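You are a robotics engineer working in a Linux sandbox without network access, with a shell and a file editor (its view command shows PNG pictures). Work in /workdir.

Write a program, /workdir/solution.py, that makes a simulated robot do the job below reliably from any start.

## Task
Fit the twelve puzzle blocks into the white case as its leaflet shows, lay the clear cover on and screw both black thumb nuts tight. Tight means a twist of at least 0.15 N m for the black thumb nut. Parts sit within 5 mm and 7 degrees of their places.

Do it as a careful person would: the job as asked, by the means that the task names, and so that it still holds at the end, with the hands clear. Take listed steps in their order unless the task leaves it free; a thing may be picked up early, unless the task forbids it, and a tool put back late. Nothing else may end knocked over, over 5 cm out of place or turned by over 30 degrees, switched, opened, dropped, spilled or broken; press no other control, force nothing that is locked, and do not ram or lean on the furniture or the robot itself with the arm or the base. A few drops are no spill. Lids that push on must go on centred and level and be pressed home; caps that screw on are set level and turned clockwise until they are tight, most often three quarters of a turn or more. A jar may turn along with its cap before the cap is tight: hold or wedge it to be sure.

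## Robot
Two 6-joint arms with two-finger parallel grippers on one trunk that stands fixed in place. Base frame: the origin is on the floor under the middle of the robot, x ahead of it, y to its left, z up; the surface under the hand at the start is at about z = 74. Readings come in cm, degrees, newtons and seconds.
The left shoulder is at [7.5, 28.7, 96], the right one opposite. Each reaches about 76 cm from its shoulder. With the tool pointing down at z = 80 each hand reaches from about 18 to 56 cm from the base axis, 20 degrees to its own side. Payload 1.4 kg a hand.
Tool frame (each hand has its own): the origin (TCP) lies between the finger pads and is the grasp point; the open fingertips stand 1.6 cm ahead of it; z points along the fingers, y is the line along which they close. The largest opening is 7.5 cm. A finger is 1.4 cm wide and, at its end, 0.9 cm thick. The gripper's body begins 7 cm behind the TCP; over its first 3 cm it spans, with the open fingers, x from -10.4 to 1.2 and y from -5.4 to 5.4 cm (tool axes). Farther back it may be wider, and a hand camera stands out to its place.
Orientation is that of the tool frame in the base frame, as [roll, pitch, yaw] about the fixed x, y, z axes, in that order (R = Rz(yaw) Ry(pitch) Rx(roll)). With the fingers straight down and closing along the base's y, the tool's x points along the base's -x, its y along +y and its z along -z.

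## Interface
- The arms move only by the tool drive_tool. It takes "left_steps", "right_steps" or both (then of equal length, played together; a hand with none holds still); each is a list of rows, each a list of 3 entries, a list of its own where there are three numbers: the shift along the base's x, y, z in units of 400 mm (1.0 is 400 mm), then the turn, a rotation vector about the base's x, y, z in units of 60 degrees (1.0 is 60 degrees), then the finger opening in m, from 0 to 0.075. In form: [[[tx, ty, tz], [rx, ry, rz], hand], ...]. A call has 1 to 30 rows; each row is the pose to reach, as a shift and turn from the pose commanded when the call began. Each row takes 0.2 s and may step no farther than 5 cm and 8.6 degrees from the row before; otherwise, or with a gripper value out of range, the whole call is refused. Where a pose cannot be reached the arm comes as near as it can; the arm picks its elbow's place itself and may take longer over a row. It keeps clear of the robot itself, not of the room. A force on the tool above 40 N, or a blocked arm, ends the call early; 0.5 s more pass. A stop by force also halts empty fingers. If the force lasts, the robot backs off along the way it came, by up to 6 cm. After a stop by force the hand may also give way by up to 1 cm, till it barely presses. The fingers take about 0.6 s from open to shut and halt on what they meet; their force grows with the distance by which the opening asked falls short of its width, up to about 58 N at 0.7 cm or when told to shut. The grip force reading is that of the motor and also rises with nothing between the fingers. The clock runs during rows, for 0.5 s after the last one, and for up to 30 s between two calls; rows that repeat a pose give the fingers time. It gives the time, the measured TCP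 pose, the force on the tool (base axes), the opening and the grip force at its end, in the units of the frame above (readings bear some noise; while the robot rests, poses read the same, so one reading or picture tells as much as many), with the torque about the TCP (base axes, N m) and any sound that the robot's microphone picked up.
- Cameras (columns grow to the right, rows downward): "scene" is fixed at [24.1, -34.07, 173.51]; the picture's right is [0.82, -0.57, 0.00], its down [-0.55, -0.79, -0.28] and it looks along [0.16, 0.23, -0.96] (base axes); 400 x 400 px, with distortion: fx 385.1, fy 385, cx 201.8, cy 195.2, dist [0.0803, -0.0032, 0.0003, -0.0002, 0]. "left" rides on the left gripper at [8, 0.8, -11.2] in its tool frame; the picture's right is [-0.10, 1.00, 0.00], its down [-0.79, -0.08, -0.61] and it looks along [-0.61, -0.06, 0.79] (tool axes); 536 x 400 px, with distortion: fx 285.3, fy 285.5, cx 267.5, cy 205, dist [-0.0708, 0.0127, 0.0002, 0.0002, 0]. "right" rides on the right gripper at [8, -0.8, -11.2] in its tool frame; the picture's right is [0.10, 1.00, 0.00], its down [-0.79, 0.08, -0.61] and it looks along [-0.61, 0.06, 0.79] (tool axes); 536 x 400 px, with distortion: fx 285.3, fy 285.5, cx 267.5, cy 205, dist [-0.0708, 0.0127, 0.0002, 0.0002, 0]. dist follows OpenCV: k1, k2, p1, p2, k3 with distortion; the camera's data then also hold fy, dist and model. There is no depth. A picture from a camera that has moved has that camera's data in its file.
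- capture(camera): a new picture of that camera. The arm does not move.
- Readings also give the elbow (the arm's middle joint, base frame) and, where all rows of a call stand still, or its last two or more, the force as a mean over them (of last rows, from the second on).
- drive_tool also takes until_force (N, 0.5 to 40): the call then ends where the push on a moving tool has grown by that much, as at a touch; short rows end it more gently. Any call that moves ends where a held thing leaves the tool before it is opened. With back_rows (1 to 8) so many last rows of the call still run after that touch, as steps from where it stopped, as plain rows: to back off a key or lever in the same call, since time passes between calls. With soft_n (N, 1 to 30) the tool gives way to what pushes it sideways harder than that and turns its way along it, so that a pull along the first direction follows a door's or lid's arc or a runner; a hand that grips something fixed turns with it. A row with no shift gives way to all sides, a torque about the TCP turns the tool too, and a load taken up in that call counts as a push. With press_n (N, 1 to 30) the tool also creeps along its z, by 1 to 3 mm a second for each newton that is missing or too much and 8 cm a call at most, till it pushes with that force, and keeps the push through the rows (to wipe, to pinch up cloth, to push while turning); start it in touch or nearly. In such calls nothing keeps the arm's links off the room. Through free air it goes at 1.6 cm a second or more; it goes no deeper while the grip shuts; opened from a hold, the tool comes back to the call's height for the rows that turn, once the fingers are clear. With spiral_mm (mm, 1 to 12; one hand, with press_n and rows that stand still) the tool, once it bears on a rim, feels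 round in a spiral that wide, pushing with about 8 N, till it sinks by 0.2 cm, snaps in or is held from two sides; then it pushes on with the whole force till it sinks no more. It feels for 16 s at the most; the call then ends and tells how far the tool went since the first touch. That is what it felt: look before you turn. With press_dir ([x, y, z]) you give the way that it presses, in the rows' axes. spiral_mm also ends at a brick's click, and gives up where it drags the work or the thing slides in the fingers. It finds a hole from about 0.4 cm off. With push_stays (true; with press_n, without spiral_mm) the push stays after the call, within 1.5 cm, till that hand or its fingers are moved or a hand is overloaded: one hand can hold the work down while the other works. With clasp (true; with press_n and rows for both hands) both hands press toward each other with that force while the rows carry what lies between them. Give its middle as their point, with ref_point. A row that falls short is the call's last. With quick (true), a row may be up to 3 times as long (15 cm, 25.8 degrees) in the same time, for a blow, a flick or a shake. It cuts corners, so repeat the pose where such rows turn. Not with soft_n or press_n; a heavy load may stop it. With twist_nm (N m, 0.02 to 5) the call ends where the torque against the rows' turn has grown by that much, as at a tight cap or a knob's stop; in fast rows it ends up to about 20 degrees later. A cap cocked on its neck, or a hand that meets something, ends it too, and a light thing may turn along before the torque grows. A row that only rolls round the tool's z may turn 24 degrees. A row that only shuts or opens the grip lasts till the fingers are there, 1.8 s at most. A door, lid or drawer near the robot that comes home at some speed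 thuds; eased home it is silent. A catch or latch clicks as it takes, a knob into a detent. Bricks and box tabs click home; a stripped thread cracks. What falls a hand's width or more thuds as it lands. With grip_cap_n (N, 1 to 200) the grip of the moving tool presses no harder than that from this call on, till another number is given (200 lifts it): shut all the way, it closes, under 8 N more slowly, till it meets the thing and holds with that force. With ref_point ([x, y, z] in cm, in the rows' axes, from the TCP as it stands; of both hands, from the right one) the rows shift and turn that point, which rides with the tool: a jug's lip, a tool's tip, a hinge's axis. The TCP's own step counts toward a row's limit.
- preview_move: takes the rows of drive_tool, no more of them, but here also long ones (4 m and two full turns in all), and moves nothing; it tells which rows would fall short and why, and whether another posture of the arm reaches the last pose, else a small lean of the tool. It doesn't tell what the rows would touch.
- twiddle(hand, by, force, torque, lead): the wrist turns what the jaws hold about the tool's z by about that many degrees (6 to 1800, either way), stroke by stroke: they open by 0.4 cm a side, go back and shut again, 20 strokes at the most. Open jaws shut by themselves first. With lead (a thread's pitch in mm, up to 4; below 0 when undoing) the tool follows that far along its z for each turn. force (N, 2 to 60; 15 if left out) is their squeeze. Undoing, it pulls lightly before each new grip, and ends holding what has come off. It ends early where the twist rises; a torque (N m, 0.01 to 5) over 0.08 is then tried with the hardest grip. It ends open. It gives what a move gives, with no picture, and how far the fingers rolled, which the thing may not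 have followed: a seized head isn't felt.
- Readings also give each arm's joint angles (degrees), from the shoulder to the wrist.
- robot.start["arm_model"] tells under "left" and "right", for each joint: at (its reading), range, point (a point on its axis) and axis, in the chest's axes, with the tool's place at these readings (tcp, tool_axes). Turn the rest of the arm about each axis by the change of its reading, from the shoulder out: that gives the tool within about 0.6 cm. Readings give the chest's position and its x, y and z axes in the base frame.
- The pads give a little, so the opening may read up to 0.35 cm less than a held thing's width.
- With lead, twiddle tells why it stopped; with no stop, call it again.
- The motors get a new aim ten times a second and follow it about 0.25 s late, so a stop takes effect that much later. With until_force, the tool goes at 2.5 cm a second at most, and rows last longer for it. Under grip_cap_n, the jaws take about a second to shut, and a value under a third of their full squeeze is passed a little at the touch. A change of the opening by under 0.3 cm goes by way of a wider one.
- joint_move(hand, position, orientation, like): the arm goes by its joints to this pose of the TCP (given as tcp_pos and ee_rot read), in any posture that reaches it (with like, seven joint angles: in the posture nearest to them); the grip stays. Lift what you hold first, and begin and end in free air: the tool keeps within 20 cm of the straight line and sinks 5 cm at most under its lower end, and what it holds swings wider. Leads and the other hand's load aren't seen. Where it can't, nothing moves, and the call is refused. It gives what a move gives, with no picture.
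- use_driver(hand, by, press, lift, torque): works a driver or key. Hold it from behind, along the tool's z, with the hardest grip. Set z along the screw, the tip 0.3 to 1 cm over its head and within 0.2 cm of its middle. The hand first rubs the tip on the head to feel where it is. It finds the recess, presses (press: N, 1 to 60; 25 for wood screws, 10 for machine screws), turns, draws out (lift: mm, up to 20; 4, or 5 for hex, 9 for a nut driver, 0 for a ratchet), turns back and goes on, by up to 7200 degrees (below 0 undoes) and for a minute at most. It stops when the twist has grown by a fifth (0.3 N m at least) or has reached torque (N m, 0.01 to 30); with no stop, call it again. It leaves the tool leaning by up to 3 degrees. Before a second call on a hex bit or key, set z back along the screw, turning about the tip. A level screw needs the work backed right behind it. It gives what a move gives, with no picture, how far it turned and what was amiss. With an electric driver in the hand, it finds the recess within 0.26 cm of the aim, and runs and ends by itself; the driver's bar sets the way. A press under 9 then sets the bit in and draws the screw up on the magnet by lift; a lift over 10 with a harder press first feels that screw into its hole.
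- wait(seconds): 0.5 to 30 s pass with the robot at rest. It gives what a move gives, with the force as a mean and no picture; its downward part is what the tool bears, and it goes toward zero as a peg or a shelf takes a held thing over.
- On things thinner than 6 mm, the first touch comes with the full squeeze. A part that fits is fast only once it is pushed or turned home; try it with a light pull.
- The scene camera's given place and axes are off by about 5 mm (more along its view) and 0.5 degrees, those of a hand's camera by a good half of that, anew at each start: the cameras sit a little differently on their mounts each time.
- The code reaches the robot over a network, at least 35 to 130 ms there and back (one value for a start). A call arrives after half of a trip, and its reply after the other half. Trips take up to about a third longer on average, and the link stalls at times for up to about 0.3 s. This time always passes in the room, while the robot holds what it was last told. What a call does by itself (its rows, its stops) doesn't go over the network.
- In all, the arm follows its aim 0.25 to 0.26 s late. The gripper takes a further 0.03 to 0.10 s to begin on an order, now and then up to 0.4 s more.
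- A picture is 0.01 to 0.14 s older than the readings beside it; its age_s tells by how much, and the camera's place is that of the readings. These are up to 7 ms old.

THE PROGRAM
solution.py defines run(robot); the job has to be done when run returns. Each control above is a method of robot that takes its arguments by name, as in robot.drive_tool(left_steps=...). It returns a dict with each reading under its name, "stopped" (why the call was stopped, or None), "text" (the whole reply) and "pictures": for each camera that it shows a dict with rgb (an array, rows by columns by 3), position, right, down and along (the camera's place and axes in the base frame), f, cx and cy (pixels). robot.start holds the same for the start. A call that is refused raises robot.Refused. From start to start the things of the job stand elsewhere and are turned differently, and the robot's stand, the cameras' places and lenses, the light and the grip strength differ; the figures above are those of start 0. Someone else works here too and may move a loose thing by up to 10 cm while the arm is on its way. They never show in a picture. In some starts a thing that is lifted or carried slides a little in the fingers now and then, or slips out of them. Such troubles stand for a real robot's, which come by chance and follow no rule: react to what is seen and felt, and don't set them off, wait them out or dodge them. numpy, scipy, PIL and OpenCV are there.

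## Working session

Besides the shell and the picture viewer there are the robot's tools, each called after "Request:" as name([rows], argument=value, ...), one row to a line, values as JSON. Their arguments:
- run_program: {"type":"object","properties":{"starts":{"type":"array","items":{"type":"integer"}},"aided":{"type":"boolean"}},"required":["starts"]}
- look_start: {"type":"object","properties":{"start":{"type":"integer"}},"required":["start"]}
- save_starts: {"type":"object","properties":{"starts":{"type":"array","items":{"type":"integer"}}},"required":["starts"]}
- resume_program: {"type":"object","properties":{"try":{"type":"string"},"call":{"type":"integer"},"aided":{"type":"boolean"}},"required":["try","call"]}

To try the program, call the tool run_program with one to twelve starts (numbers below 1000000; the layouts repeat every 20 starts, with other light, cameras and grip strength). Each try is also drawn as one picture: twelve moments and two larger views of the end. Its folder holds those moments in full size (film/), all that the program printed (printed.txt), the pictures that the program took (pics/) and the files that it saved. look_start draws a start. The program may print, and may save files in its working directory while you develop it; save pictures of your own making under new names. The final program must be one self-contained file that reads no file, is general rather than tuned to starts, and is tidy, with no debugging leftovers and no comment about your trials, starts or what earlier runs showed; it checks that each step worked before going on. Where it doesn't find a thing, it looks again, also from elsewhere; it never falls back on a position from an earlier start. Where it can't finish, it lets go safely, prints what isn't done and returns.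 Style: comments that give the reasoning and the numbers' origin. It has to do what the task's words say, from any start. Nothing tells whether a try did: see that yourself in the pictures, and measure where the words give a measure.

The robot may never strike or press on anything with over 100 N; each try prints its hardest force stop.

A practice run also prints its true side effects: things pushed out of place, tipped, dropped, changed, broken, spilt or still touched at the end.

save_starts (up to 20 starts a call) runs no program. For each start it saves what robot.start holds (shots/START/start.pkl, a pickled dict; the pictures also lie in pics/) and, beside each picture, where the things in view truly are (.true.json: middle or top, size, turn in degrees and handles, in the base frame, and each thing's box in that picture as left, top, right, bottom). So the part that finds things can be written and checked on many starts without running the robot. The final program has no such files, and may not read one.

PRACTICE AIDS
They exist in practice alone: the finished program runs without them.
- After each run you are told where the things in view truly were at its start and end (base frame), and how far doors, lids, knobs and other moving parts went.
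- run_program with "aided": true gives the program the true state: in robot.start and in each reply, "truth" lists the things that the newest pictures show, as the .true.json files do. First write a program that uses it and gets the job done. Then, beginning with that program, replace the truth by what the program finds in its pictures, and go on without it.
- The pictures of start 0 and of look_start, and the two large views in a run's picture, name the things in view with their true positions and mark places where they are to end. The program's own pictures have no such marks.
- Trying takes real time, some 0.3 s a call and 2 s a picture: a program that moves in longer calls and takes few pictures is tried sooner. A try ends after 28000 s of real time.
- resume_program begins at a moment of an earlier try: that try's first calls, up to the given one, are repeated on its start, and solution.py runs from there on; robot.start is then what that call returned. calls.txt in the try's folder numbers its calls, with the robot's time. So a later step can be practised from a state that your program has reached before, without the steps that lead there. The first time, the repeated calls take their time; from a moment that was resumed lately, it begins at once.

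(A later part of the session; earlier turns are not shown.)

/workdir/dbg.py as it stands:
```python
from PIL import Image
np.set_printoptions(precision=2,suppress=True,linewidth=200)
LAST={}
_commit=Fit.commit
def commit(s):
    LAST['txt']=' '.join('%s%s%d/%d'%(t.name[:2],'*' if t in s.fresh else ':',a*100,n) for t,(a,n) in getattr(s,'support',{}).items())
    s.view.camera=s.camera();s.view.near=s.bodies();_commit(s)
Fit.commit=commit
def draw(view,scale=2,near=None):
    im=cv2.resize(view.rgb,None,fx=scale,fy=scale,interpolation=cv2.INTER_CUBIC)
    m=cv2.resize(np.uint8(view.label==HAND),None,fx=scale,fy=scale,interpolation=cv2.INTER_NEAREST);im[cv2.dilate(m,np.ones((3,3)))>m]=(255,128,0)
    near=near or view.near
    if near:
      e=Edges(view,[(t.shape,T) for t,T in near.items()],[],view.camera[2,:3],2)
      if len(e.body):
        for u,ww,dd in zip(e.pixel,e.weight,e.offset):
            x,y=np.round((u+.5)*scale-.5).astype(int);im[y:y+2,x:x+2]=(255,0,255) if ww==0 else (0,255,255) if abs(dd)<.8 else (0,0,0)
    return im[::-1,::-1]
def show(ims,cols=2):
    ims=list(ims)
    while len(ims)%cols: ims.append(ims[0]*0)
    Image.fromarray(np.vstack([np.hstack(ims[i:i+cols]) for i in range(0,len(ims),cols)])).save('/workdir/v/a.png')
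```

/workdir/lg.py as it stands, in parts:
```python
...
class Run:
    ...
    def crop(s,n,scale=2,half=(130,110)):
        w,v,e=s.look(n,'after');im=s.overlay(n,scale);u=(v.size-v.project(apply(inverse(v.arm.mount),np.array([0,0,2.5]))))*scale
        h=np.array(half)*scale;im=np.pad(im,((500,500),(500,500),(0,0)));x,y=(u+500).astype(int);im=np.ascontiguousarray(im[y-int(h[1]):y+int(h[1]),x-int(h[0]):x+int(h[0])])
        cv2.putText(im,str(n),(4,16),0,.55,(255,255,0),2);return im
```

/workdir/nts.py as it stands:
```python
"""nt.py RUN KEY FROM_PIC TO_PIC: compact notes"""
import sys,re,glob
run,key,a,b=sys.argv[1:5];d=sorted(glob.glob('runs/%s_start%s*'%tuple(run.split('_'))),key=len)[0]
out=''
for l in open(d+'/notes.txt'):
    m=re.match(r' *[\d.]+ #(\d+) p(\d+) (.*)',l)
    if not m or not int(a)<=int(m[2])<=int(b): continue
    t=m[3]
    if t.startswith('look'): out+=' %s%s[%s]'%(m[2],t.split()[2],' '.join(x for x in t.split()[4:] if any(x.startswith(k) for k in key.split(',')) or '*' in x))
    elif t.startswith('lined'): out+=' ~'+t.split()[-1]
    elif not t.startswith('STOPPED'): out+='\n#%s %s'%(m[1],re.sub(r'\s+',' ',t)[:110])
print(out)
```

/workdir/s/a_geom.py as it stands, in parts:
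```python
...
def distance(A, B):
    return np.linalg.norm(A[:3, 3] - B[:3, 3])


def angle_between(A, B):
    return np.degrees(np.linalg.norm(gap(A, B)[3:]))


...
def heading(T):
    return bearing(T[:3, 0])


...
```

Request:
run_program(starts=[45,48,53,57,64,69,72,74,75,76,78,79])

```text
start 45: the program ran to its end; ended at 1417 s after 702 calls; force stops 0; side effects: none; picture: runs/027_start45/film.png
truly, at the start (base frame, cm): puzzle case middle [36.9, -13.0, 75.9], turned -91.0 degrees; straight puzzle block middle [53.0, 9.9, 74.9], turned -100.0 degrees; squat puzzle block middle [43.6, 5.9, 74.9], turned -152.0 degrees; branched puzzle block middle [42.4, -27.7, 74.9], turned -178.0 degrees; corner puzzle block middle [48.5, -38.0, 74.9], turned -116.0 degrees; elbow puzzle block middle [58.8, -23.0, 74.9], turned 111.0 degrees; cross puzzle block middle [49.8, 16.5, 74.9], turned 107.0 degrees; forked puzzle block middle [36.3, -36.6, 74.9], turned -40.0 degrees; zigzag puzzle block middle [37.7, 13.1, 74.9], turned 12.0 degrees; arch puzzle block middle [69.8, -34.3, 74.9], turned 144.0 degrees; hammer puzzle block middle [67.0, 25.8, 74.9], turned -132.0 degrees; stair puzzle block middle [44.9, 23.7, 74.9], turned -95.0 degrees; stepped puzzle block middle [51.2, -20.3, 74.9], turned -1.0 degrees; window cover middle [56.5, -6.0, 75.1], turned -90.0 degrees; black thumb nut middle [37.5, 1.2, 74.7], turned 12.0 degrees; black thumb nut middle [35.0, 20.6, 74.7], turned 167.0 degrees
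truly, at the end (base frame, cm): puzzle case middle [36.9, -13.1, 75.9], turned -90.0 degrees; straight puzzle block middle [37.7, -5.8, 75.4], turned -90.0 degrees; squat puzzle block middle [39.3, -8.2, 75.4], turned -90.0 degrees; branched puzzle block middle [40.0, -13.1, 75.4], turned -90.0 degrees; corner puzzle block middle [39.4, -18.7, 75.4], turned -90.0 degrees; elbow puzzle block middle [38.5, -16.4, 75.4], turned -90.0 degrees; cross puzzle block middle [37.7, -10.7, 75.4], turned -180.0 degrees; forked puzzle block middle [36.2, -13.9, 75.4], turned -90.0 degrees; zigzag puzzle block middle [36.2, -17.0, 75.4], turned -90.0 degrees; arch puzzle block middle [34.5, -19.4, 75.4], turned -90.0 degrees; hammer puzzle block middle [34.4, -7.5, 75.4], turned -90.0 degrees; stair puzzle block middle [34.6, -10.7, 75.4], turned -90.0 degrees; stepped puzzle block middle [33.7, -14.6, 75.4], turned -90.0 degrees; window cover middle [36.9, -13.2, 77.5], turned 91.0 degrees; black thumb nut middle [36.8, -3.3, 77.5], turned -12.0 degrees; black thumb nut middle [37.0, -22.9, 77.5], turned 144.0 degrees
sim 1416 real 1912 cpu 221 pics 226

start 48: the program ran to its end; ended at 1447 s after 700 calls; force stops 0; side effects: none; picture: runs/027_start48/film.png
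truly, at the start (base frame, cm): puzzle case middle [37.6, 9.6, 75.9], turned -83.0 degrees; straight puzzle block middle [68.0, 37.1, 74.9], turned 44.0 degrees; squat puzzle block middle [45.6, 30.7, 74.9], turned 89.0 degrees; branched puzzle block middle [44.5, -24.3, 74.9], turned 83.0 degrees; corner puzzle block middle [31.3, -8.5, 74.9], turned 109.0 degrees; elbow puzzle block middle [52.0, -15.2, 74.9], turned 3.0 degrees; cross puzzle block middle [40.0, 41.8, 74.9], turned -174.0 degrees; forked puzzle block middle [44.4, -8.5, 74.9], turned 2.0 degrees; zigzag puzzle block middle [31.7, 38.9, 74.9], turned -18.0 degrees; arch puzzle block middle [36.8, -22.3, 74.9], turned -155.0 degrees; hammer puzzle block middle [48.3, 37.0, 74.9], turned 158.0 degrees; stair puzzle block middle [31.0, 29.2, 74.9], turned -85.0 degrees; stepped puzzle block middle [52.5, -8.1, 74.9], turned 95.0 degrees; window cover middle [51.5, 9.0, 75.1], turned -90.0 degrees; black thumb nut middle [57.3, 35.1, 74.7], turned 4.0 degrees; black thumb nut middle [27.8, 15.2, 74.7], turned -14.0 degrees
truly, at the end (base frame, cm): puzzle case middle [37.7, 9.3, 75.9], turned -84.0 degrees; straight puzzle block middle [37.7, 16.6, 75.4], turned 96.0 degrees; squat puzzle block middle [39.5, 14.4, 75.4], turned -84.0 degrees; branched puzzle block middle [40.8, 9.7, 75.4], turned -83.0 degrees; corner puzzle block middle [40.7, 3.9, 75.4], turned -83.0 degrees; elbow puzzle block middle [39.7, 6.3, 75.4], turned -83.0 degrees; cross puzzle block middle [38.2, 11.8, 75.4], turned -173.0 degrees; forked puzzle block middle [37.0, 8.4, 75.4], turned -84.0 degrees; zigzag puzzle block middle [37.4, 5.2, 75.4], turned -85.0 degrees; arch puzzle block middle [36.0, 2.7, 75.4], turned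 -85.0 degrees; hammer puzzle block middle [34.6, 14.6, 75.4], turned -83.0 degrees; stair puzzle block middle [35.1, 11.5, 75.4], turned -84.0 degrees; stepped puzzle block middle [34.7, 7.4, 75.4], turned -84.0 degrees; window cover middle [37.6, 9.3, 77.5], turned -84.0 degrees; black thumb nut middle [36.6, 19.0, 77.5], turned 106.0 degrees; black thumb nut middle [38.8, -0.5, 77.5], turned -32.0 degrees
sim 1447 real 1849 cpu 181 pics 223

start 53: the program ran to its end; ended at 1663 s after 816 calls; force stops 0; side effects: none; picture: runs/027_start53/film.png
truly, at the start (base frame, cm): puzzle case middle [41.5, 9.0, 75.9], turned -90.0 degrees; straight puzzle block middle [55.5, 41.6, 74.9], turned -101.0 degrees; squat puzzle block middle [38.5, 39.3, 74.9], turned 168.0 degrees; branched puzzle block middle [57.0, -6.0, 74.9], turned -82.0 degrees; corner puzzle block middle [70.7, -18.7, 74.9], turned 105.0 degrees; elbow puzzle block middle [63.1, -17.1, 74.9], turned 98.0 degrees; cross puzzle block middle [46.5, 36.9, 74.9], turned -42.0 degrees; forked puzzle block middle [53.8, -14.8, 74.9], turned 157.0 degrees; zigzag puzzle block middle [44.1, 26.3, 74.9], turned -69.0 degrees; arch puzzle block middle [46.3, -14.4, 74.9], turned 56.0 degrees; hammer puzzle block middle [52.0, 27.0, 74.9], turned 178.0 degrees; stair puzzle block middle [38.8, -9.6, 74.9], turned -116.0 degrees; stepped puzzle block middle [38.7, -22.4, 74.9], turned -179.0 degrees; window cover middle [56.5, 10.8, 75.1], turned -89.0 degrees; black thumb nut middle [37.9, 27.4, 74.7], turned 4.0 degrees; black thumb nut middle [67.5, 35.7, 74.7], turned -107.0 degrees
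truly, at the end (base frame, cm): puzzle case middle [39.6, 7.9, 75.9], turned -108.0 degrees; straight puzzle block middle [42.7, 14.5, 75.4], turned -109.0 degrees; squat puzzle block middle [43.5, 11.7, 75.4], turned -108.0 degrees; branched puzzle block middle [42.7, 6.9, 75.4], turned -108.0 degrees; corner puzzle block middle [40.1, 1.8, 75.4], turned -108.0 degrees; elbow puzzle block middle [40.2, 4.3, 75.4], turned -108.0 degrees; cross puzzle block middle [41.2, 9.9, 75.4], turned -18.0 degrees; forked puzzle block middle [38.7, 7.3, 75.4], turned -108.0 degrees; zigzag puzzle block middle [37.7, 4.3, 75.4], turned -108.0 degrees; arch puzzle block middle [35.3, 2.5, 75.4], turned -108.0 degrees; hammer puzzle block middle [39.2, 13.9, 75.4], turned -108.0 degrees; stair puzzle block middle [38.2, 10.8, 75.4], turned -108.0 degrees; stepped puzzle block middle [36.2, 7.3, 75.4], turned -109.0 degrees; window cover middle [39.7, 8.0, 77.5], turned 71.0 degrees; black thumb nut middle [36.6, -1.4, 77.5], turned 82.0 degrees; black thumb nut middle [42.7, 17.2, 77.6], turned -76.0 degrees
Held up, as the right arm did not get there (stopped in row 11 (right hand): the held thing left the tool; the commanded pose is now the measured one).
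sim 1663 real 2149 cpu 248 pics 270

start 57: the program ran to its end; ended at 1395 s after 691 calls; force stops 0; side effects: none; picture: runs/027_start57/film.png
truly, at the start (base frame, cm): puzzle case middle [40.6, 6.6, 75.9], turned -88.0 degrees; straight puzzle block middle [37.0, 41.4, 74.9], turned 133.0 degrees; squat puzzle block middle [46.9, 24.2, 74.9], turned -171.0 degrees; branched puzzle block middle [68.9, -19.2, 74.9], turned -52.0 degrees; corner puzzle block middle [48.6, -17.2, 74.9], turned -141.0 degrees; elbow puzzle block middle [59.6, -18.1, 74.9], turned 165.0 degrees; cross puzzle block middle [67.4, 37.3, 74.9], turned 102.0 degrees; forked puzzle block middle [36.0, -12.1, 74.9], turned -175.0 degrees; zigzag puzzle block middle [37.4, 28.3, 74.9], turned 140.0 degrees; arch puzzle block middle [36.3, -19.7, 74.9], turned -165.0 degrees; hammer puzzle block middle [46.6, 33.8, 74.9], turned -73.0 degrees; stair puzzle block middle [57.4, 27.4, 74.9], turned 33.0 degrees; stepped puzzle block middle [53.4, -6.5, 74.9], turned 11.0 degrees; window cover middle [56.0, 9.2, 75.1], turned -90.0 degrees; black thumb nut middle [34.2, 21.4, 74.7], turned 36.0 degrees; black thumb nut middle [33.7, 34.8, 74.7], turned 75.0 degrees
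truly, at the end (base frame, cm): puzzle case middle [40.1, 6.2, 75.9], turned -86.0 degrees; straight puzzle block middle [40.3, 13.5, 75.4], turned 93.0 degrees; squat puzzle block middle [42.0, 11.2, 75.4], turned -86.0 degrees; branched puzzle block middle [43.2, 6.4, 75.4], turned -86.0 degrees; corner puzzle block middle [42.8, 0.7, 75.4], turned -86.0 degrees; elbow puzzle block middle [41.9, 3.0, 75.4], turned -87.0 degrees; cross puzzle block middle [40.7, 8.6, 75.4], turned -176.0 degrees; forked puzzle block middle [39.4, 5.4, 75.4], turned -86.0 degrees; zigzag puzzle block middle [39.6, 2.2, 75.4], turned 93.0 degrees; arch puzzle block middle [38.1, -0.4, 75.4], turned -86.0 degrees; hammer puzzle block middle [37.3, 11.6, 75.4], turned -86.0 degrees; stair puzzle block middle [37.5, 8.4, 75.4], turned -85.0 degrees; stepped puzzle block middle [37.1, 4.4, 75.4], turned -86.0 degrees; window cover middle [40.1, 6.1, 77.5], turned 93.0 degrees; black thumb nut middle [39.4, 16.0, 77.5], turned 14.0 degrees; black thumb nut middle [40.8, -3.6, 77.5], turned -5.0 degrees
sim 1395 real 1813 cpu 180 pics 225

start 64: the program ran to its end; ended at 1508 s after 754 calls; force stops 0; side effects: none; picture: runs/027_start64/film.png
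truly, at the start (base frame, cm): puzzle case middle [41.6, -6.9, 75.9], turned -88.0 degrees; straight puzzle block middle [71.9, 21.2, 74.9], turned -100.0 degrees; squat puzzle block middle [36.9, 26.7, 74.9], turned 145.0 degrees; branched puzzle block middle [60.6, -21.9, 74.9], turned -81.0 degrees; corner puzzle block middle [52.7, -35.3, 74.9], turned -50.0 degrees; elbow puzzle block middle [61.1, -35.2, 74.9], turned -171.0 degrees; cross puzzle block middle [45.8, 15.8, 74.9], turned -4.0 degrees; forked puzzle block middle [39.7, -25.3, 74.9], turned 155.0 degrees; zigzag puzzle block middle [53.2, 15.3, 74.9], turned -120.0 degrees; arch puzzle block middle [43.2, -34.4, 74.9], turned 48.0 degrees; hammer puzzle block middle [44.0, 25.6, 74.9], turned 97.0 degrees; stair puzzle block middle [38.6, 10.2, 74.9], turned 102.0 degrees; stepped puzzle block middle [52.2, -24.1, 74.9], turned 105.0 degrees; window cover middle [55.2, -5.2, 75.1], turned -92.0 degrees; black thumb nut middle [64.1, 26.4, 74.7], turned 62.0 degrees; black thumb nut middle [60.6, 20.9, 74.7], turned -122.0 degrees
truly, at the end (base frame, cm): puzzle case middle [41.7, -7.0, 75.9], turned -88.0 degrees; straight puzzle block middle [42.3, 0.3, 75.4], turned -88.0 degrees; squat puzzle block middle [43.9, -2.1, 75.4], turned -88.0 degrees; branched puzzle block middle [44.9, -6.9, 75.4], turned -88.0 degrees; corner puzzle block middle [44.3, -12.5, 75.4], turned -88.0 degrees; elbow puzzle block middle [43.4, -10.2, 75.4], turned -88.0 degrees; cross puzzle block middle [42.4, -4.7, 75.4], turned 93.0 degrees; forked puzzle block middle [41.0, -7.9, 75.4], turned -90.0 degrees; zigzag puzzle block middle [41.0, -11.1, 75.4], turned -88.0 degrees; arch puzzle block middle [39.5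, -13.5, 75.4], turned -88.0 degrees; hammer puzzle block middle [39.1, -1.6, 75.4], turned -88.0 degrees; stair puzzle block middle [39.2, -4.7, 75.4], turned -88.0 degrees; stepped puzzle block middle [38.6, -8.7, 75.4], turned -89.0 degrees; window cover middle [41.7, -7.1, 77.5], turned -88.0 degrees; black thumb nut middle [41.4, 2.8, 77.5], turned -141.0 degrees; black thumb nut middle [42.0, -16.8, 77.5], turned -143.0 degrees
sim 1508 real 2031 cpu 222 pics 247

start 69: the program ran to its end; ended at 1283 s after 659 calls; force stops 0; side effects: none; picture: runs/027_start69/film.png
truly, at the start (base frame, cm): puzzle case middle [30.6, -0.4, 75.9], turned -94.0 degrees; straight puzzle block middle [44.2, 30.0, 74.9], turned 116.0 degrees; squat puzzle block middle [24.1, 26.4, 74.9], turned -78.0 degrees; branched puzzle block middle [50.6, -29.6, 74.9], turned -98.0 degrees; corner puzzle block middle [42.7, -29.9, 74.9], turned 1.0 degrees; elbow puzzle block middle [61.4, -30.3, 74.9], turned 169.0 degrees; cross puzzle block middle [40.0, 22.5, 74.9], turned 100.0 degrees; forked puzzle block middle [49.2, -19.3, 74.9], turned 46.0 degrees; zigzag puzzle block middle [31.3, 25.5, 74.9], turned 87.0 degrees; arch puzzle block middle [34.0, -28.3, 74.9], turned 163.0 degrees; hammer puzzle block middle [46.3, 14.7, 74.9], turned -76.0 degrees; stair puzzle block middle [23.6, 17.7, 74.9], turned 130.0 degrees; stepped puzzle block middle [34.8, -18.4, 74.9], turned -160.0 degrees; window cover middle [45.9, -1.9, 75.1], turned -87.0 degrees; black thumb nut middle [35.1, 17.0, 74.7], turned -94.0 degrees; black thumb nut middle [49.7, 22.4, 74.7], turned -9.0 degrees
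truly, at the end (base frame, cm): puzzle case middle [30.8, -0.8, 75.9], turned -95.0 degrees; straight puzzle block middle [32.3, 6.3, 75.4], turned 85.0 degrees; squat puzzle block middle [33.7, 3.8, 75.4], turned -95.0 degrees; branched puzzle block middle [34.0, -1.1, 75.4], turned -96.0 degrees; corner puzzle block middle [32.7, -6.6, 75.4], turned -95.0 degrees; elbow puzzle block middle [32.2, -4.1, 75.4], turned -95.0 degrees; cross puzzle block middle [31.9, 1.5, 75.4], turned 175.0 degrees; forked puzzle block middle [30.1, -1.5, 75.4], turned -96.0 degrees; zigzag puzzle block middle [29.8, -4.6, 75.4], turned 84.0 degrees; arch puzzle block middle [27.9, -6.9, 75.4], turned -94.0 degrees; hammer puzzle block middle [29.1, 4.9, 75.4], turned -96.0 degrees; stair puzzle block middle [28.8, 1.7, 75.4], turned -95.0 degrees; stepped puzzle block middle [27.6, -2.1, 75.4], turned -96.0 degrees; window cover middle [30.8, -0.8, 77.5], turned -95.0 degrees; black thumb nut middle [29.9, -10.5, 77.5], turned -4.0 degrees; black thumb nut middle [31.7, 9.0, 77.5], turned -37.0 degrees
sim 1283 real 1769 cpu 170 pics 208

start 72: the program ran to its end; ended at 1320 s after 652 calls; force stops 0; side effects: none; picture: runs/027_start72/film.png
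truly, at the start (base frame, cm): puzzle case middle [41.5, 4.0, 75.9], turned -90.0 degrees; straight puzzle block middle [66.7, 37.3, 74.9], turned 107.0 degrees; squat puzzle block middle [39.3, 28.3, 74.9], turned 35.0 degrees; branched puzzle block middle [47.4, -27.9, 74.9], turned 86.0 degrees; corner puzzle block middle [37.4, -25.5, 74.9], turned -136.0 degrees; elbow puzzle block middle [46.7, -12.2, 74.9], turned 84.0 degrees; cross puzzle block middle [37.1, 36.5, 74.9], turned 126.0 degrees; forked puzzle block middle [33.9, -11.1, 74.9], turned 77.0 degrees; zigzag puzzle block middle [50.2, 28.2, 74.9], turned 119.0 degrees; arch puzzle block middle [40.8, -16.9, 74.9], turned 11.0 degrees; hammer puzzle block middle [45.0, 36.1, 74.9], turned -159.0 degrees; stair puzzle block middle [39.1, 20.3, 74.9], turned 86.0 degrees; stepped puzzle block middle [57.2, -18.4, 74.9], turned 55.0 degrees; window cover middle [57.3, 5.4, 75.1], turned -90.0 degrees; black thumb nut middle [57.7, 22.9, 74.7], turned -143.0 degrees; black thumb nut middle [60.6, 28.6, 74.7], turned 167.0 degrees
truly, at the end (base frame, cm): puzzle case middle [41.3, 3.8, 75.9], turned -90.0 degrees; straight puzzle block middle [42.0, 10.9, 75.4], turned -90.0 degrees; squat puzzle block middle [43.6, 8.6, 75.4], turned -90.0 degrees; branched puzzle block middle [44.4, 3.7, 75.4], turned -91.0 degrees; corner puzzle block middle [43.5, -1.9, 75.4], turned -90.0 degrees; elbow puzzle block middle [42.7, 0.5, 75.4], turned -91.0 degrees; cross puzzle block middle [42.1, 6.2, 75.4], turned -180.0 degrees; forked puzzle block middle [40.4, 2.9, 75.4], turned -91.0 degrees; zigzag puzzle block middle [40.4, -0.2, 75.4], turned 89.0 degrees; arch puzzle block middle [38.8, -2.6, 75.4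], turned -90.0 degrees; hammer puzzle block middle [38.9, 9.4, 75.4], turned -90.0 degrees; stair puzzle block middle [38.9, 6.2, 75.4], turned -90.0 degrees; stepped puzzle block middle [38.1, 2.2, 75.4], turned -91.0 degrees; window cover middle [41.3, 3.7, 77.5], turned -90.0 degrees; black thumb nut middle [41.2, -6.0, 77.5], turned 166.0 degrees; black thumb nut middle [41.3, 13.6, 77.5], turned -98.0 degrees
sim 1320 real 1754 cpu 180 pics 207

start 74: the program ran to its end; ended at 1299 s after 648 calls; force stops 0; side effects: none; picture: runs/027_start74/film.png
truly, at the start (base frame, cm): puzzle case middle [37.2, 4.5, 75.9], turned -86.0 degrees; straight puzzle block middle [57.9, 33.2, 74.9], turned 120.0 degrees; squat puzzle block middle [42.4, 36.4, 74.9], turned 79.0 degrees; branched puzzle block middle [48.9, -11.0, 74.9], turned -20.0 degrees; corner puzzle block middle [31.0, -14.4, 74.9], turned 156.0 degrees; elbow puzzle block middle [53.9, -21.6, 74.9], turned -139.0 degrees; cross puzzle block middle [49.4, 31.5, 74.9], turned 13.0 degrees; forked puzzle block middle [62.2, -26.6, 74.9], turned -126.0 degrees; zigzag puzzle block middle [33.7, 29.2, 74.9], turned 45.0 degrees; arch puzzle block middle [43.6, -20.7, 74.9], turned 86.0 degrees; hammer puzzle block middle [47.3, 23.7, 74.9], turned 116.0 degrees; stair puzzle block middle [37.6, 20.8, 74.9], turned -136.0 degrees; stepped puzzle block middle [34.0, -27.3, 74.9], turned 26.0 degrees; window cover middle [52.6, 5.0, 75.1], turned -90.0 degrees; black thumb nut middle [30.8, 20.9, 74.7], turned 81.0 degrees; black thumb nut middle [55.4, 26.2, 74.7], turned 12.0 degrees
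truly, at the end (base frame, cm): puzzle case middle [36.9, 4.4, 75.9], turned -87.0 degrees; straight puzzle block middle [37.2, 11.6, 75.4], turned 92.0 degrees; squat puzzle block middle [38.9, 9.2, 75.4], turned -87.0 degrees; branched puzzle block middle [40.0, 4.4, 75.4], turned -87.0 degrees; corner puzzle block middle [39.5, -1.2, 75.4], turned -86.0 degrees; elbow puzzle block middle [38.6, 1.1, 75.4], turned -88.0 degrees; cross puzzle block middle [37.5, 6.7, 75.4], turned 3.0 degrees; forked puzzle block middle [36.2, 3.4, 75.4], turned -87.0 degrees; zigzag puzzle block middle [36.3, 0.3, 75.4], turned 92.0 degrees; arch puzzle block middle [34.8, -2.2, 75.4], turned -87.0 degrees; hammer puzzle block middle [34.1, 9.8, 75.4], turned -87.0 degrees; stair puzzle block middle [34.4, 6.6, 75.4], turned -87.0 degrees; stepped puzzle block middle [33.8, 2.6, 75.4], turned -87.0 degrees; window cover middle [36.8, 4.2, 77.5], turned 93.0 degrees; black thumb nut middle [37.4, -5.4, 77.5], turned -3.0 degrees; black thumb nut middle [36.3, 14.1, 77.5], turned -9.0 degrees
sim 1299 real 1779 cpu 181 pics 209

start 75: the program ran to its end; ended at 1844 s after 909 calls; force stops 0; side effects: none; picture: runs/027_start75/film.png
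truly, at the start (base frame, cm): puzzle case middle [42.9, 4.6, 75.9], turned -85.0 degrees; straight puzzle block middle [72.5, 31.1, 74.9], turned -21.0 degrees; squat puzzle block middle [37.8, 37.0, 74.9], turned -111.0 degrees; branched puzzle block middle [53.8, -17.8, 74.9], turned 25.0 degrees; corner puzzle block middle [36.8, -20.9, 74.9], turned -178.0 degrees; elbow puzzle block middle [67.4, -26.1, 74.9], turned 87.0 degrees; cross puzzle block middle [41.0, 28.5, 74.9], turned -153.0 degrees; forked puzzle block middle [37.5, -11.0, 74.9], turned 84.0 degrees; zigzag puzzle block middle [51.3, 35.4, 74.9], turned 119.0 degrees; arch puzzle block middle [44.4, -15.5, 74.9], turned -85.0 degrees; hammer puzzle block middle [59.5, 33.0, 74.9], turned 67.0 degrees; stair puzzle block middle [49.5, 22.8, 74.9], turned -79.0 degrees; stepped puzzle block middle [44.9, -26.4, 74.9], turned 41.0 degrees; window cover middle [57.6, 3.1, 75.1], turned -90.0 degrees; black thumb nut middle [32.1, 4.3, 74.7], turned 138.0 degrees; black thumb nut middle [34.6, 21.1, 74.7], turned 55.0 degrees
truly, at the end (base frame, cm): puzzle case middle [42.5, 4.5, 75.9], turned -83.0 degrees; straight puzzle block middle [42.4, 11.8, 75.4], turned 97.0 degrees; squat puzzle block middle [44.2, 9.6, 75.4], turned -83.0 degrees; branched puzzle block middle [45.7, 4.9, 75.4], turned -83.0 degrees; corner puzzle block middle [45.5, -0.9, 75.4], turned -83.0 degrees; elbow puzzle block middle [44.5, 1.4, 75.4], turned -83.0 degrees; cross puzzle block middle [43.0, 7.0, 75.4], turned -172.0 degrees; forked puzzle block middle [41.9, 3.6, 75.4], turned -81.0 degrees; zigzag puzzle block middle [42.3, 0.4, 75.4], turned 97.0 degrees; arch puzzle block middle [41.0, -2.2, 75.4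], turned -83.0 degrees; hammer puzzle block middle [39.4, 9.8, 75.4], turned -83.0 degrees; stair puzzle block middle [39.7, 6.6, 75.4], turned -83.0 degrees; stepped puzzle block middle [39.5, 2.5, 75.4], turned -84.0 degrees; window cover middle [42.5, 4.5, 77.5], turned 96.0 degrees; black thumb nut middle [43.6, -5.3, 77.5], turned 119.0 degrees; black thumb nut middle [41.4, 14.2, 77.5], turned 38.0 degrees
Held up, as the I is not where it was.
Held up, as the left arm did not get there (stopped in row 8 (left hand): the held thing left the tool; the commanded pose is now the measured one).
Held up, as the left arm did not get there (stopped in row 1 (left hand): the held thing left the tool; the commanded pose is now the measured one).
sim 1844 real 2374 cpu 305 pics 309

start 76: the program ran to its end; ended at 1464 s after 726 calls; force stops 0; side effects: none; picture: runs/027_start76/film.png
truly, at the start (base frame, cm): puzzle case middle [40.0, 5.3, 75.9], turned -91.0 degrees; straight puzzle block middle [56.7, 35.5, 74.9], turned 75.0 degrees; squat puzzle block middle [34.7, 27.2, 74.9], turned -115.0 degrees; branched puzzle block middle [64.2, -24.0, 74.9], turned -75.0 degrees; corner puzzle block middle [53.1, -15.5, 74.9], turned 23.0 degrees; elbow puzzle block middle [54.2, -23.8, 74.9], turned -13.0 degrees; cross puzzle block middle [50.6, 21.8, 74.9], turned 140.0 degrees; forked puzzle block middle [44.0, -12.6, 74.9], turned 18.0 degrees; zigzag puzzle block middle [42.6, 27.3, 74.9], turned 97.0 degrees; arch puzzle block middle [35.8, -12.8, 74.9], turned 64.0 degrees; hammer puzzle block middle [53.1, 29.1, 74.9], turned 88.0 degrees; stair puzzle block middle [40.0, 20.5, 74.9], turned -90.0 degrees; stepped puzzle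 block middle [42.7, -24.6, 74.9], turned 148.0 degrees; window cover middle [55.6, 2.8, 75.1], turned -93.0 degrees; black thumb nut middle [70.6, 30.8, 74.7], turned 144.0 degrees; black thumb nut middle [39.5, 34.2, 74.7], turned 67.0 degrees
truly, at the end (base frame, cm): puzzle case middle [40.0, 5.1, 75.9], turned -90.0 degrees; straight puzzle block middle [40.9, 12.3, 75.4], turned 90.0 degrees; squat puzzle block middle [42.4, 9.9, 75.4], turned -91.0 degrees; branched puzzle block middle [43.2, 5.1, 75.4], turned -90.0 degrees; corner puzzle block middle [42.4, -0.6, 75.4], turned -90.0 degrees; elbow puzzle block middle [41.7, 1.9, 75.4], turned -90.0 degrees; cross puzzle block middle [40.9, 7.6, 75.4], turned 1.0 degrees; forked puzzle block middle [39.3, 4.3, 75.4], turned -91.0 degrees; zigzag puzzle block middle [39.2, 1.1, 75.4], turned 89.0 degrees; arch puzzle block middle [37.6, -1.2, 75.4], turned -91.0 degrees; hammer puzzle block middle [37.7, 10.8, 75.4], turned -90.0 degrees; stair puzzle block middle [37.7, 7.6, 75.4], turned -89.0 degrees; stepped puzzle block middle [36.8, 3.5, 75.4], turned -91.0 degrees; window cover middle [39.9, 5.2, 77.5], turned 90.0 degrees; black thumb nut middle [40.1, 14.9, 77.5], turned 114.0 degrees; black thumb nut middle [40.0, -4.7, 77.5], turned -144.0 degrees
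sim 1464 real 1937 cpu 193 pics 234

start 78: the program ran to its end; ended at 1349 s after 677 calls; force stops 0; side effects: none; picture: runs/027_start78/film.png
truly, at the start (base frame, cm): puzzle case middle [34.1, -0.5, 75.9], turned -94.0 degrees; straight puzzle block middle [40.7, 18.0, 74.9], turned 0.0 degrees; squat puzzle block middle [32.2, 15.8, 74.9], turned -136.0 degrees; branched puzzle block middle [56.1, -19.3, 74.9], turned 99.0 degrees; corner puzzle block middle [42.5, -31.2, 74.9], turned -19.0 degrees; elbow puzzle block middle [59.7, -29.1, 74.9], turned 132.0 degrees; cross puzzle block middle [39.1, 29.6, 74.9], turned -7.0 degrees; forked puzzle block middle [38.9, -19.8, 74.9], turned -70.0 degrees; zigzag puzzle block middle [49.6, 27.6, 74.9], turned -31.0 degrees; arch puzzle block middle [50.1, -24.8, 74.9], turned -166.0 degrees; hammer puzzle block middle [54.6, 16.1, 74.9], turned 72.0 degrees; stair puzzle block middle [27.7, 30.6, 74.9], turned 167.0 degrees; stepped puzzle block middle [47.2, -17.2, 74.9], turned 168.0 degrees; window cover middle [49.0, -0.8, 75.1], turned -91.0 degrees; black thumb nut middle [35.9, 23.7, 74.7], turned 158.0 degrees; black thumb nut middle [60.1, 28.9, 74.7], turned 46.0 degrees
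truly, at the end (base frame, cm): puzzle case middle [33.6, -0.7, 75.9], turned -92.0 degrees; straight puzzle block middle [34.6, 6.6, 75.4], turned 88.0 degrees; squat puzzle block middle [36.1, 4.2, 75.4], turned -92.0 degrees; branched puzzle block middle [36.8, -0.7, 75.4], turned -92.0 degrees; corner puzzle block middle [35.8, -6.4, 75.4], turned -91.0 degrees; elbow puzzle block middle [35.1, -4.0, 75.4], turned -92.0 degrees; cross puzzle block middle [34.5, 1.7, 75.4], turned -2.0 degrees; forked puzzle block middle [32.9, -1.5, 75.4], turned -91.0 degrees; zigzag puzzle block middle [32.8, -4.6, 75.4], turned -91.0 degrees; arch puzzle block middle [31.1, -7.1, 75.4], turned -91.0 degrees; hammer puzzle block middle [31.3, 5.1, 75.4], turned -91.0 degrees; stair puzzle block middle [31.4, 1.8, 75.4], turned -92.0 degrees; stepped puzzle block middle [30.4, -2.2, 75.4], turned -90.0 degrees; window cover middle [33.6, -0.7, 77.5], turned -91.0 degrees; black thumb nut middle [33.3, -10.4, 77.5], turned -107.0 degrees; black thumb nut middle [33.9, 9.1, 77.5], turned 140.0 degrees
Held up, as the X is not where it was.
Held up, as the left arm did not get there (out of reach).
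Held up, as the left arm did not get there (out of reach).
Held up, as the left arm did not get there (out of reach).
Held up, as the left arm did not get there (out of reach).
sim 1349 real 1773 cpu 178 pics 218

start 79: the program ran to its end; ended at 1413 s after 689 calls; force stops 0; side effects: none; picture: runs/027_start79/film.png
truly, at the start (base frame, cm): puzzle case middle [39.9, -11.1, 75.9], turned -87.0 degrees; straight puzzle block middle [69.2, 16.7, 74.9], turned 31.0 degrees; squat puzzle block middle [44.3, 13.7, 74.9], turned 132.0 degrees; branched puzzle block middle [57.6, -31.0, 74.9], turned 101.0 degrees; corner puzzle block middle [58.1, -41.6, 74.9], turned -83.0 degrees; elbow puzzle block middle [36.8, -44.4, 74.9], turned -95.0 degrees; cross puzzle block middle [51.3, 13.8, 74.9], turned 173.0 degrees; forked puzzle block middle [40.4, -30.6, 74.9], turned 84.0 degrees; zigzag puzzle block middle [46.5, 5.1, 74.9], turned -7.0 degrees; arch puzzle block middle [48.6, -41.6, 74.9], turned -66.0 degrees; hammer puzzle block middle [34.1, 15.4, 74.9], turned -96.0 degrees; stair puzzle block middle [37.4, 5.6, 74.9], turned -75.0 degrees; stepped puzzle block middle [48.9, -29.4, 74.9], turned 87.0 degrees; window cover middle [56.3, -11.1, 75.1], turned 91.0 degrees; black thumb nut middle [59.0, 5.3, 74.7], turned -37.0 degrees; black thumb nut middle [53.7, 6.9, 74.7], turned -25.0 degrees
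truly, at the end (base frame, cm): puzzle case middle [39.7, -11.0, 75.9], turned -87.0 degrees; straight puzzle block middle [40.2, -3.7, 75.4], turned 93.0 degrees; squat puzzle block middle [41.9, -6.0, 75.4], turned -87.0 degrees; branched puzzle block middle [42.9, -11.0, 75.4], turned -87.0 degrees; corner puzzle block middle [42.4, -16.5, 75.4], turned -87.0 degrees; elbow puzzle block middle [41.5, -14.2, 75.4], turned -87.0 degrees; cross puzzle block middle [40.4, -8.6, 75.4], turned -176.0 degrees; forked puzzle block middle [39.1, -11.8, 75.4], turned -86.0 degrees; zigzag puzzle block middle [39.2, -15.0, 75.4], turned 93.0 degrees; arch puzzle block middle [37.8, -17.5, 75.4], turned -87.0 degrees; hammer puzzle block middle [37.0, -5.5, 75.4], turned -86.0 degrees; stair puzzle block middle [37.2, -8.7, 75.4], turned -87.0 degrees; stepped puzzle block middle [36.7, -12.8, 75.4], turned -87.0 degrees; window cover middle [39.6, -11.0, 77.5], turned -87.0 degrees; black thumb nut middle [39.2, -1.2, 77.5], turned -29.0 degrees; black thumb nut middle [40.2, -20.8, 77.5], turned -49.0 degrees
sim 1413 real 1859 cpu 194 pics 223
```

```bash
cd /workdir; export OMP_NUM_THREADS=1; grep -E "stroke|TURN|TROUBLE|POKE" runs/027_start53/notes.txt | cut -c1-150 | awk '{$1="";print}'; echo; for s in 45 48 57 64 69 72 74 75 76 78 79; do echo -n "$s: "; grep -E "stroke" runs/027_start$s/notes.txt | grep -B1 True | grep -v '^--' | awk '{printf "%s/%s/%s ", $5,$7,$9}'; echo " pokes $(grep -c POKE runs/027_start$s/notes.txt)"; done
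```

```text
 #127 p52 POKE left [1.64 4. 1.64] [ 1.09 -0. -0. ]
 #143 p57 POKE left [4. 1.75 1.64] [-0. 0.98 -0. ]
 #201 p78 POKE left [-4.94 -2.4 1.04] [-0.99 -0. -0. ]
 #247 p95 TROUBLE the right arm did not get there (stopped in row 11 (right hand): the held thing left the tool; the commanded pose is now the m
 #301 p118 POKE left [0.8 0.13 1.64] [-0. 1. -0.]
 #536 p215 TURN right 135.7045717381654 -24.29542826183458 0
 #549 p219 stroke 0 height 5.66 turned 159 False M [-0.21 0.01 0.04] F [0.1 1.7 3.1]
 #556 p220 stroke 1 height 5.19 turned 159 False M [-0.22 -0.08 0.07] F [0.3 0.3 8.1]
 #563 p221 stroke 2 height 4.77 turned 159 False M [-0.24 -0.03 0.03] F [-0.6 0. 7.5]
 #570 p222 stroke 3 height 4.28 turned 159 False M [-0.14 0. 0.02] F [-2.1 -2.8 8.1]
 #577 p223 stroke 4 height 3.78 turned 159 False M [-0.43 0.09 0.06] F [0.7 0.5 8.2]
 #584 p224 stroke 5 height 3.40 turned 159 False M [-0.31 0.03 0.03] F [0.1 1.1 8.8]
 #591 p225 stroke 6 height 3.00 turned 159 False M [-0.13 -0.04 0.02] F [ 0.4 -0.2 7. ]
 #598 p226 stroke 7 height 2.65 turned 159 False M [-0.37 -0.06 0.01] F [-0.7 0.4 7.3]
 #605 p227 stroke 8 height 2.27 turned 159 False M [-0.3 0.1 0.03] F [0.6 0.1 8.6]
 #612 p228 stroke 9 height 1.77 turned 159 False M [-0.28 0.11 0.04] F [ 0.5 -0.6 9.5]
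 #619 p229 stroke 10 height 1.39 turned 159 False M [-0.32 0.06 0.06] F [ 0.1 -0.5 8. ]
 #626 p230 stroke 11 height 0.66 turned 84 True M [-0.16 -0.03 -0.04] F [-0.2 0.9 -0.7]
 #633 p231 stroke 12 height 0.47 turned 56 False M [-0.14 0.32 0.03] F [ 0.3 -0.6 6.2]
 #640 p232 stroke 13 height 0.31 turned 159 False M [-0.18 -0.05 0.03] F [ 1.7 -0.6 9.1]
 #647 p233 stroke 14 height 0.04 turned 140 True M [-0.06 0.12 -0.03] F [-1.1 0.7 0. ]
 #654 p234 stroke 15 height -0.60 turned 4 True M [ 0.09 -0.1 -0.04] F [-0.5 0.5 0.8]
 #701 p251 TURN left 78.01474543112815 -81.98525456887185 0
 #712 p255 stroke 0 height 4.66 turned 159 False M [-0.06 -0.02 0.06] F [-0.7 0.9 4.8]
 #719 p256 stroke 1 height 4.26 turned 159 False M [-0.16 0.21 0.03] F [-0.9 0.3 10.9]
 #726 p257 stroke 2 height 3.76 turned 159 False M [-0.18 0.07 0.03] F [-0.5 -0.7 12.3]
 #733 p258 stroke 3 height 3.24 turned 159 False M [-0.01 0.35 0.06] F [-0.4 -1.5 10.4]
 #740 p259 stroke 4 height 2.76 turned 159 False M [-0.24 0.02 0. ] F [-0.3 -0.3 11.1]
 #747 p260 stroke 5 height 2.26 turned 159 False M [-0.05 0.24 0.03] F [-0.6 -0.8 10.2]
 #754 p261 stroke 6 height 1.80 turned 159 False M [-0.11 0.27 0.03] F [-0.4 -1.7 12.2]
 #761 p262 stroke 7 height 1.31 turned 160 False M [-0.13 0.33 0.02] F [ 0.4 -1.3 11.2]
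 #768 p263 stroke 8 height 0.85 turned 159 False M [-0.19 0.18 0.02] F [-1.6 -0.7 12. ]
 #775 p264 stroke 9 height 0.45 turned 159 False M [-0.25 0.23 0.05] F [-0.5 -0.2 10.8]
 #782 p265 stroke 10 height -0.08 turned 159 False M [-0.08 0.26 0.03] F [-1.8 -1.7 10.8]
 #789 p266 stroke 11 height -0.57 turned 159 False M [-0.01 0.33 0.03] F [ 0.1 -2. 11.6]
 #796 p267 stroke 12 height -1.04 turned 158 False M [-0.14 -0.15 0.07] F [-2.3 -0.7 10.9]
 #803 p268 stroke 13 height -1.46 turned 60 True M [-0.14 -0.17 -0.05] F [ 0.2 -0.6 0.3]
 #810 p269 stroke 14 height -1.81 turned 1 True M [ 0.08 -0.32 -0.11] F [-0.1 -0.4 1.2]

45: 12/-0.03/159 13/-0.46/122 14/-0.86/2 12/0.26/159 13/-0.27/122 14/-0.46/3  pokes 2
48: 12/0.44/159 13/0.00/121 14/-0.29/4 12/0.20/159 13/-0.15/116 14/-0.45/3  pokes 5
57: 12/-0.14/159 13/-0.61/113 14/-0.93/4 12/0.30/159 13/-0.12/120 14/-0.49/3  pokes 3
64: 12/0.68/159 13/0.20/120 14/0.04/3 12/-0.50/159 13/-0.91/122 14/-1.20/3  pokes 3
69: 12/0.33/159 13/-0.07/126 14/-0.37/3 12/-0.28/159 13/-0.68/122 14/-0.93/4  pokes 4
72: 12/-0.18/159 13/-0.59/118 14/-0.92/9 12/-0.27/159 13/-0.70/121 14/-1.03/3  pokes 0
74: 12/0.75/159 13/0.33/123 14/0.01/3 12/0.52/159 13/0.09/123 14/-0.22/2  pokes 1
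75: 12/0.54/159 13/0.02/124 14/-0.29/4 12/0.71/160 13/0.25/118 14/-0.05/4  pokes 5
76: 12/-0.10/159 13/-0.57/123 14/-0.79/4 12/-0.45/159 13/-0.92/124 14/-1.32/4  pokes 3
78: 12/0.59/159 13/0.11/121 14/-0.53/3 12/0.01/158 13/-0.45/123 14/-0.78/4  pokes 7
79: 12/0.76/159 13/0.31/120 14/-0.02/3 12/0.74/158 13/0.42/126 14/0.12/2  pokes 0
```

```bash
cd /workdir; export OMP_NUM_THREADS=1; cat > t35.py <<'EOF'
from lg import *
r=Run(sys.argv[1]);last=None
for e in r.looks:
    c=e['after']['things']['case']['local']
    if c is not None and (last is None or distance(c,last)>.25 or angle_between(c,last)>1): print(e['n'],c[:2,3],round(heading(c),1),end=' | ');last=c
EOF
python3 t35.py 027_53; echo; python3 nts.py 027_53 se,fi,ca,co 235 256 | cut -c1-420; python3 - <<'EOF'
from lg import *
r=Run('027_53')
for c in r.calls:
    if 795<=c['n']<=812 and c['name']=='drive_tool':
        o=c['o'];print(c['n'],np.round(o['left_ee_rot'],1),o['left_tcp_pos'],o['left_moment'],o['left_ft_force'],o['left_grip_width'],o['stopped'])
EOF
```

```text
3 [41.02  9.4 ] -89.5 | 10 [40.93  9.64] -89.2 | 24 [41.06  9.41] -89.4 | 43 [41.44  9.27] -89.7 | 106 [41.47  9.02] -90.1 | 205 [41.47  9.31] -90.3 | 221 [41.55  9.09] -91.5 | 224 [41.51  8.9 ] -92.8 | 230 [41.31  8.69] -94.1 | 231 [41.47  8.55] -95.3 | 266 [41.71  8.48] -96.3 | 269 [40.77  8.94] -103.9 | 
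 235r[ca:87/148 co:100/57 fi:97/40]
#659 MOVE second nut left w 2.5 yaw 60 tilt 42 [56.88 35.98] 236l[se:85/35] 237l[se:96/29] ~3.41 238l[se:93/30] ~0.65
#668 down [-0.43 -0.59 0.61]
#669 gripped 2.38 239l[se:100/13] 240l[se:100/15] 241l[se:89/29]
#678 MOVE second nut left w 2.5 yaw 105 tilt 0 None 242l[se:100/21] 243l[se:100/39] ~3.62 244l[se:100/39] ~1.10
#685 down [0.68 0.2 0.82]
#686 gripped 2.43 245l[se:100/26] 246l[ca:96/204 co:92/123 se:100/26] 247l[ca:96/205 co:92/130 se:100/26] ~2.51 248l[ca:96/207 co:92/128 se:100/26] ~2.33 249l[ca:95/206 co:93/129 se:100/26] ~0.97 250l[ca:96/211 co:96/127 se:100/26]
#698 in hand second nut lowest 0.0 [ 0.62 0.51 2.61 0.41 -0.19 -0.17] F [-0.2 -0.3 1.4] 251l[ca:96/222 co:94/128 se:100/31]
#701 PLACED second nut True [-0.04 0.97 -0.31 -0.01 -0.1 -0.24]
#701 TURN left 78.01474543112815 -81.98525456887185 0 252l[ca:97/142 co:100/87 se:100/27] 253l[ca:96/148 co:100/81 se:100/39] ~4.06 254l[ca:96/147 co:96/77 se:100/39] ~0.83 255l[ca:90/148 co:100/88 se:100/39]
#712 stroke 0 height 4.66 turned 159 False M [-0.06 -0.02 0.06] F [-0.7 0.9 4.8] 256l[ca:91/147 co:100/103 se:100/40]
#719 stroke 1 height 4.26 turned 159 False M [-0.16 0.21 0.03] F [-0.9 0.3 10.9]
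795 [-179.2    2.  -103.2] [43.06, 17.75, 78.17] [0.17, 0.0, -0.05] [-2.3, 1.8, 11.6] 2.41 None
796 [178.2  -0.4  98.9] [43.07, 17.57, 78.41] [-0.14, -0.15, 0.07] [-2.3, -0.7, 10.9] 2.42 None
797 [178.2  -0.3  98.9] [43.05, 17.63, 78.54] [0.1, -0.17, -0.04] [-0.5, -1.4, 1.8] 2.42 None
798 [178.6  -0.6  98.9] [42.79, 17.62, 78.53] [-0.01, -0.01, 0.0] [-0.4, -2.0, 1.7] 3.92 None
799 [-179.2    2.3 -103.1] [43.12, 17.68, 78.29] [-0.04, 0.01, -0.03] [0.2, -1.3, -0.5] 3.92 None
801 [-179.2    2.2 -103. ] [43.08, 17.77, 78.29] [0.11, 0.21, 0.02] [0.4, -1.1, -0.4] 2.44 None
802 [-179.2    2.  -103. ] [43.09, 17.73, 78.13] [0.17, 0.09, 0.0] [-2.9, 1.8, 10.8] 2.44 None
803 [ 179.4    1.3 -162.9] [42.75, 16.87, 78.3] [-0.14, -0.17, -0.05] [0.2, -0.6, 0.3] 2.44 stopped in row 9 (left hand): the torque grew by the amount asked; the commanded pose is now the measured one
804 [ 179.6    1.7 -162.8] [42.78, 17.04, 78.3] [0.49, 0.2, 0.03] [2.4, -3.5, 1.3] 2.44 None
805 [-179.6    1.7 -161.8] [42.96, 17.06, 78.29] [0.0, 0.04, 0.0] [-0.1, -0.7, 1.3] 3.92 None
806 [-179.2    1.9 -102.7] [43.06, 17.79, 78.25] [0.02, -0.04, -0.03] [0.2, -0.4, 0.5] 3.94 None
808 [-179.1    1.8 -102.1] [42.94, 17.78, 78.27] [0.04, 0.11, 0.0] [1.0, -0.7, -0.2] 2.4 None
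809 [-178.9    1.8 -104.9] [42.96, 17.67, 78.1] [0.15, 0.32, 0.04] [-1.5, 0.4, 9.9] 2.4 None
810 [-179.2    1.4 -107.3] [42.98, 17.55, 78.23] [0.08, -0.32, -0.11] [-0.1, -0.4, 1.2] 2.4 stopped in row 3 (left hand): the torque grew by the amount asked; the commanded pose is now the measured one
811 [-178.9    1.7 -106.9] [42.97, 17.65, 78.25] [0.06, 0.27, -0.06] [1.6, -0.4, 0.6] 2.38 None
812 [-178.1    2.2 -106.8] [43.16, 17.66, 78.3] [0.0, 0.03, 0.02] [1.0, -0.3, 1.1] 4.01 None
```

View /workdir/runs/027_start53/film.png

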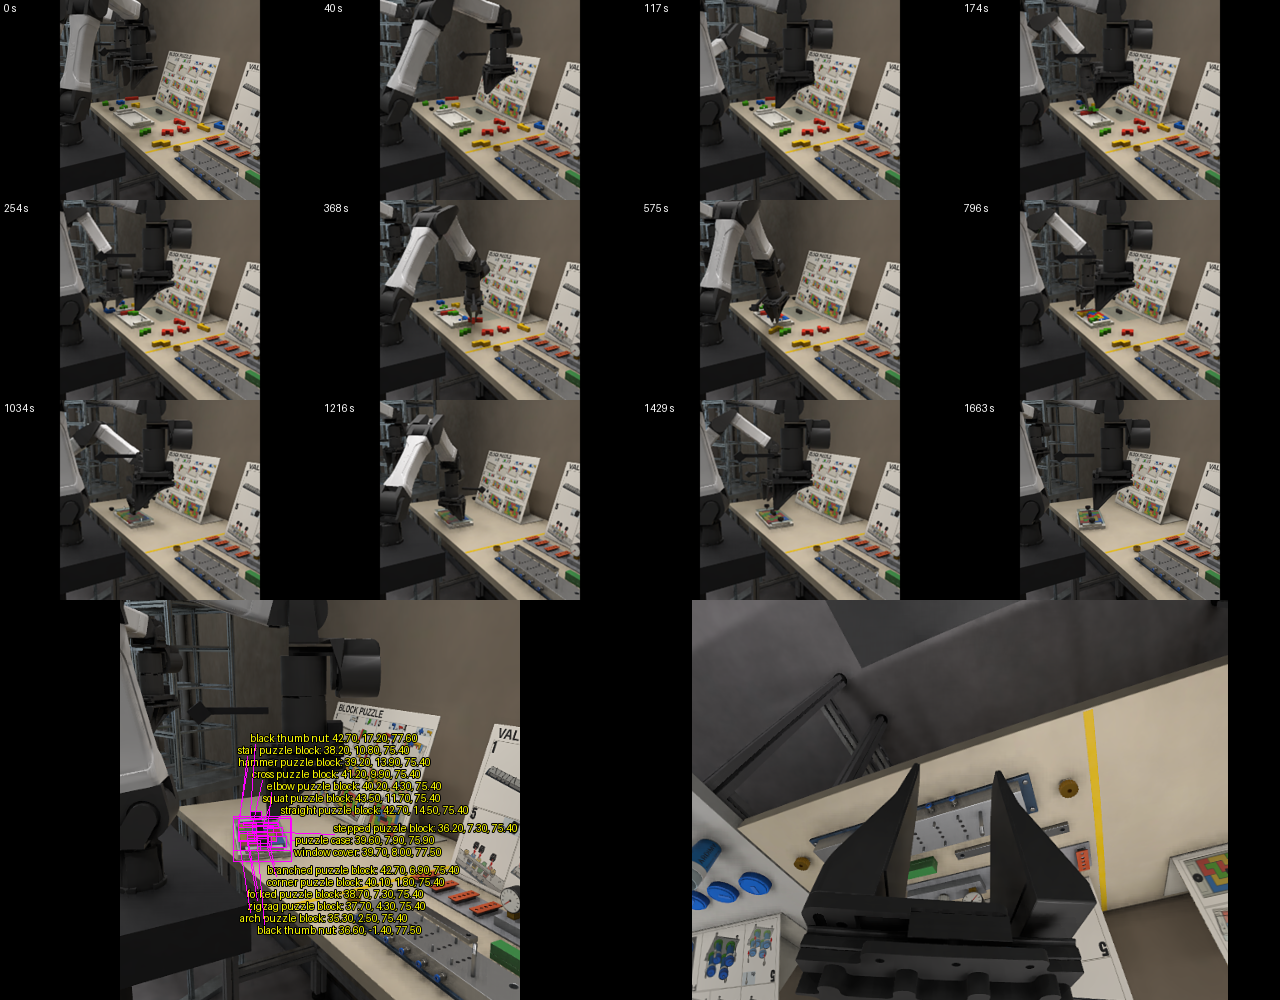

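```bash
cd /workdir; export OMP_NUM_THREADS=1; python3 - <<'EOF'
from lg import *
r=Run('027_53');ims=[r.crop(n,2,(105,90)) for n in (255,267,268,269,270,234)]
show(ims,3)
for name in ('027_53','027_45','027_57','027_76'):
    r=Run(name);side='left'
    print(name,[ (round(c['o'][side+'_tcp_pos'][2],2),c['o'][side+'_grip_width']) for c in r.calls if c['name']=='drive_tool' and 'twist_nm' in c['kw'] and side+'_steps' in c['kw']])
EOF
```

```text
027_53 [(79.3, 2.42), (79.01, 2.37), (78.89, 2.42), (78.95, 2.44), (78.82, 2.38), (78.73, 2.42), (78.7, 2.42), (78.68, 2.39), (78.56, 2.4), (78.48, 2.44), (78.52, 2.43), (78.43, 2.41), (78.41, 2.42), (78.3, 2.44), (78.23, 2.4)]
027_45 []
027_57 [(79.23, 2.4), (79.05, 2.36), (79.15, 2.43), (78.97, 2.43), (78.97, 2.4), (78.93, 2.37), (78.94, 2.42), (78.76, 2.45), (78.72, 2.39), (78.81, 2.4), (78.67, 2.44), (78.66, 2.41), (78.6, 2.4), (78.75, 2.45), (78.7, 2.44)]
027_76 [(79.56, 2.41), (79.22, 2.45), (79.2, 2.39), (79.18, 2.35), (79.1, 2.43), (79.05, 2.44), (79.06, 2.38), (78.99, 2.4), (78.94, 2.44), (78.87, 2.41), (78.83, 2.38), (78.75, 2.42), (78.81, 2.44), (78.9, 2.4), (78.27, 2.41)]
```

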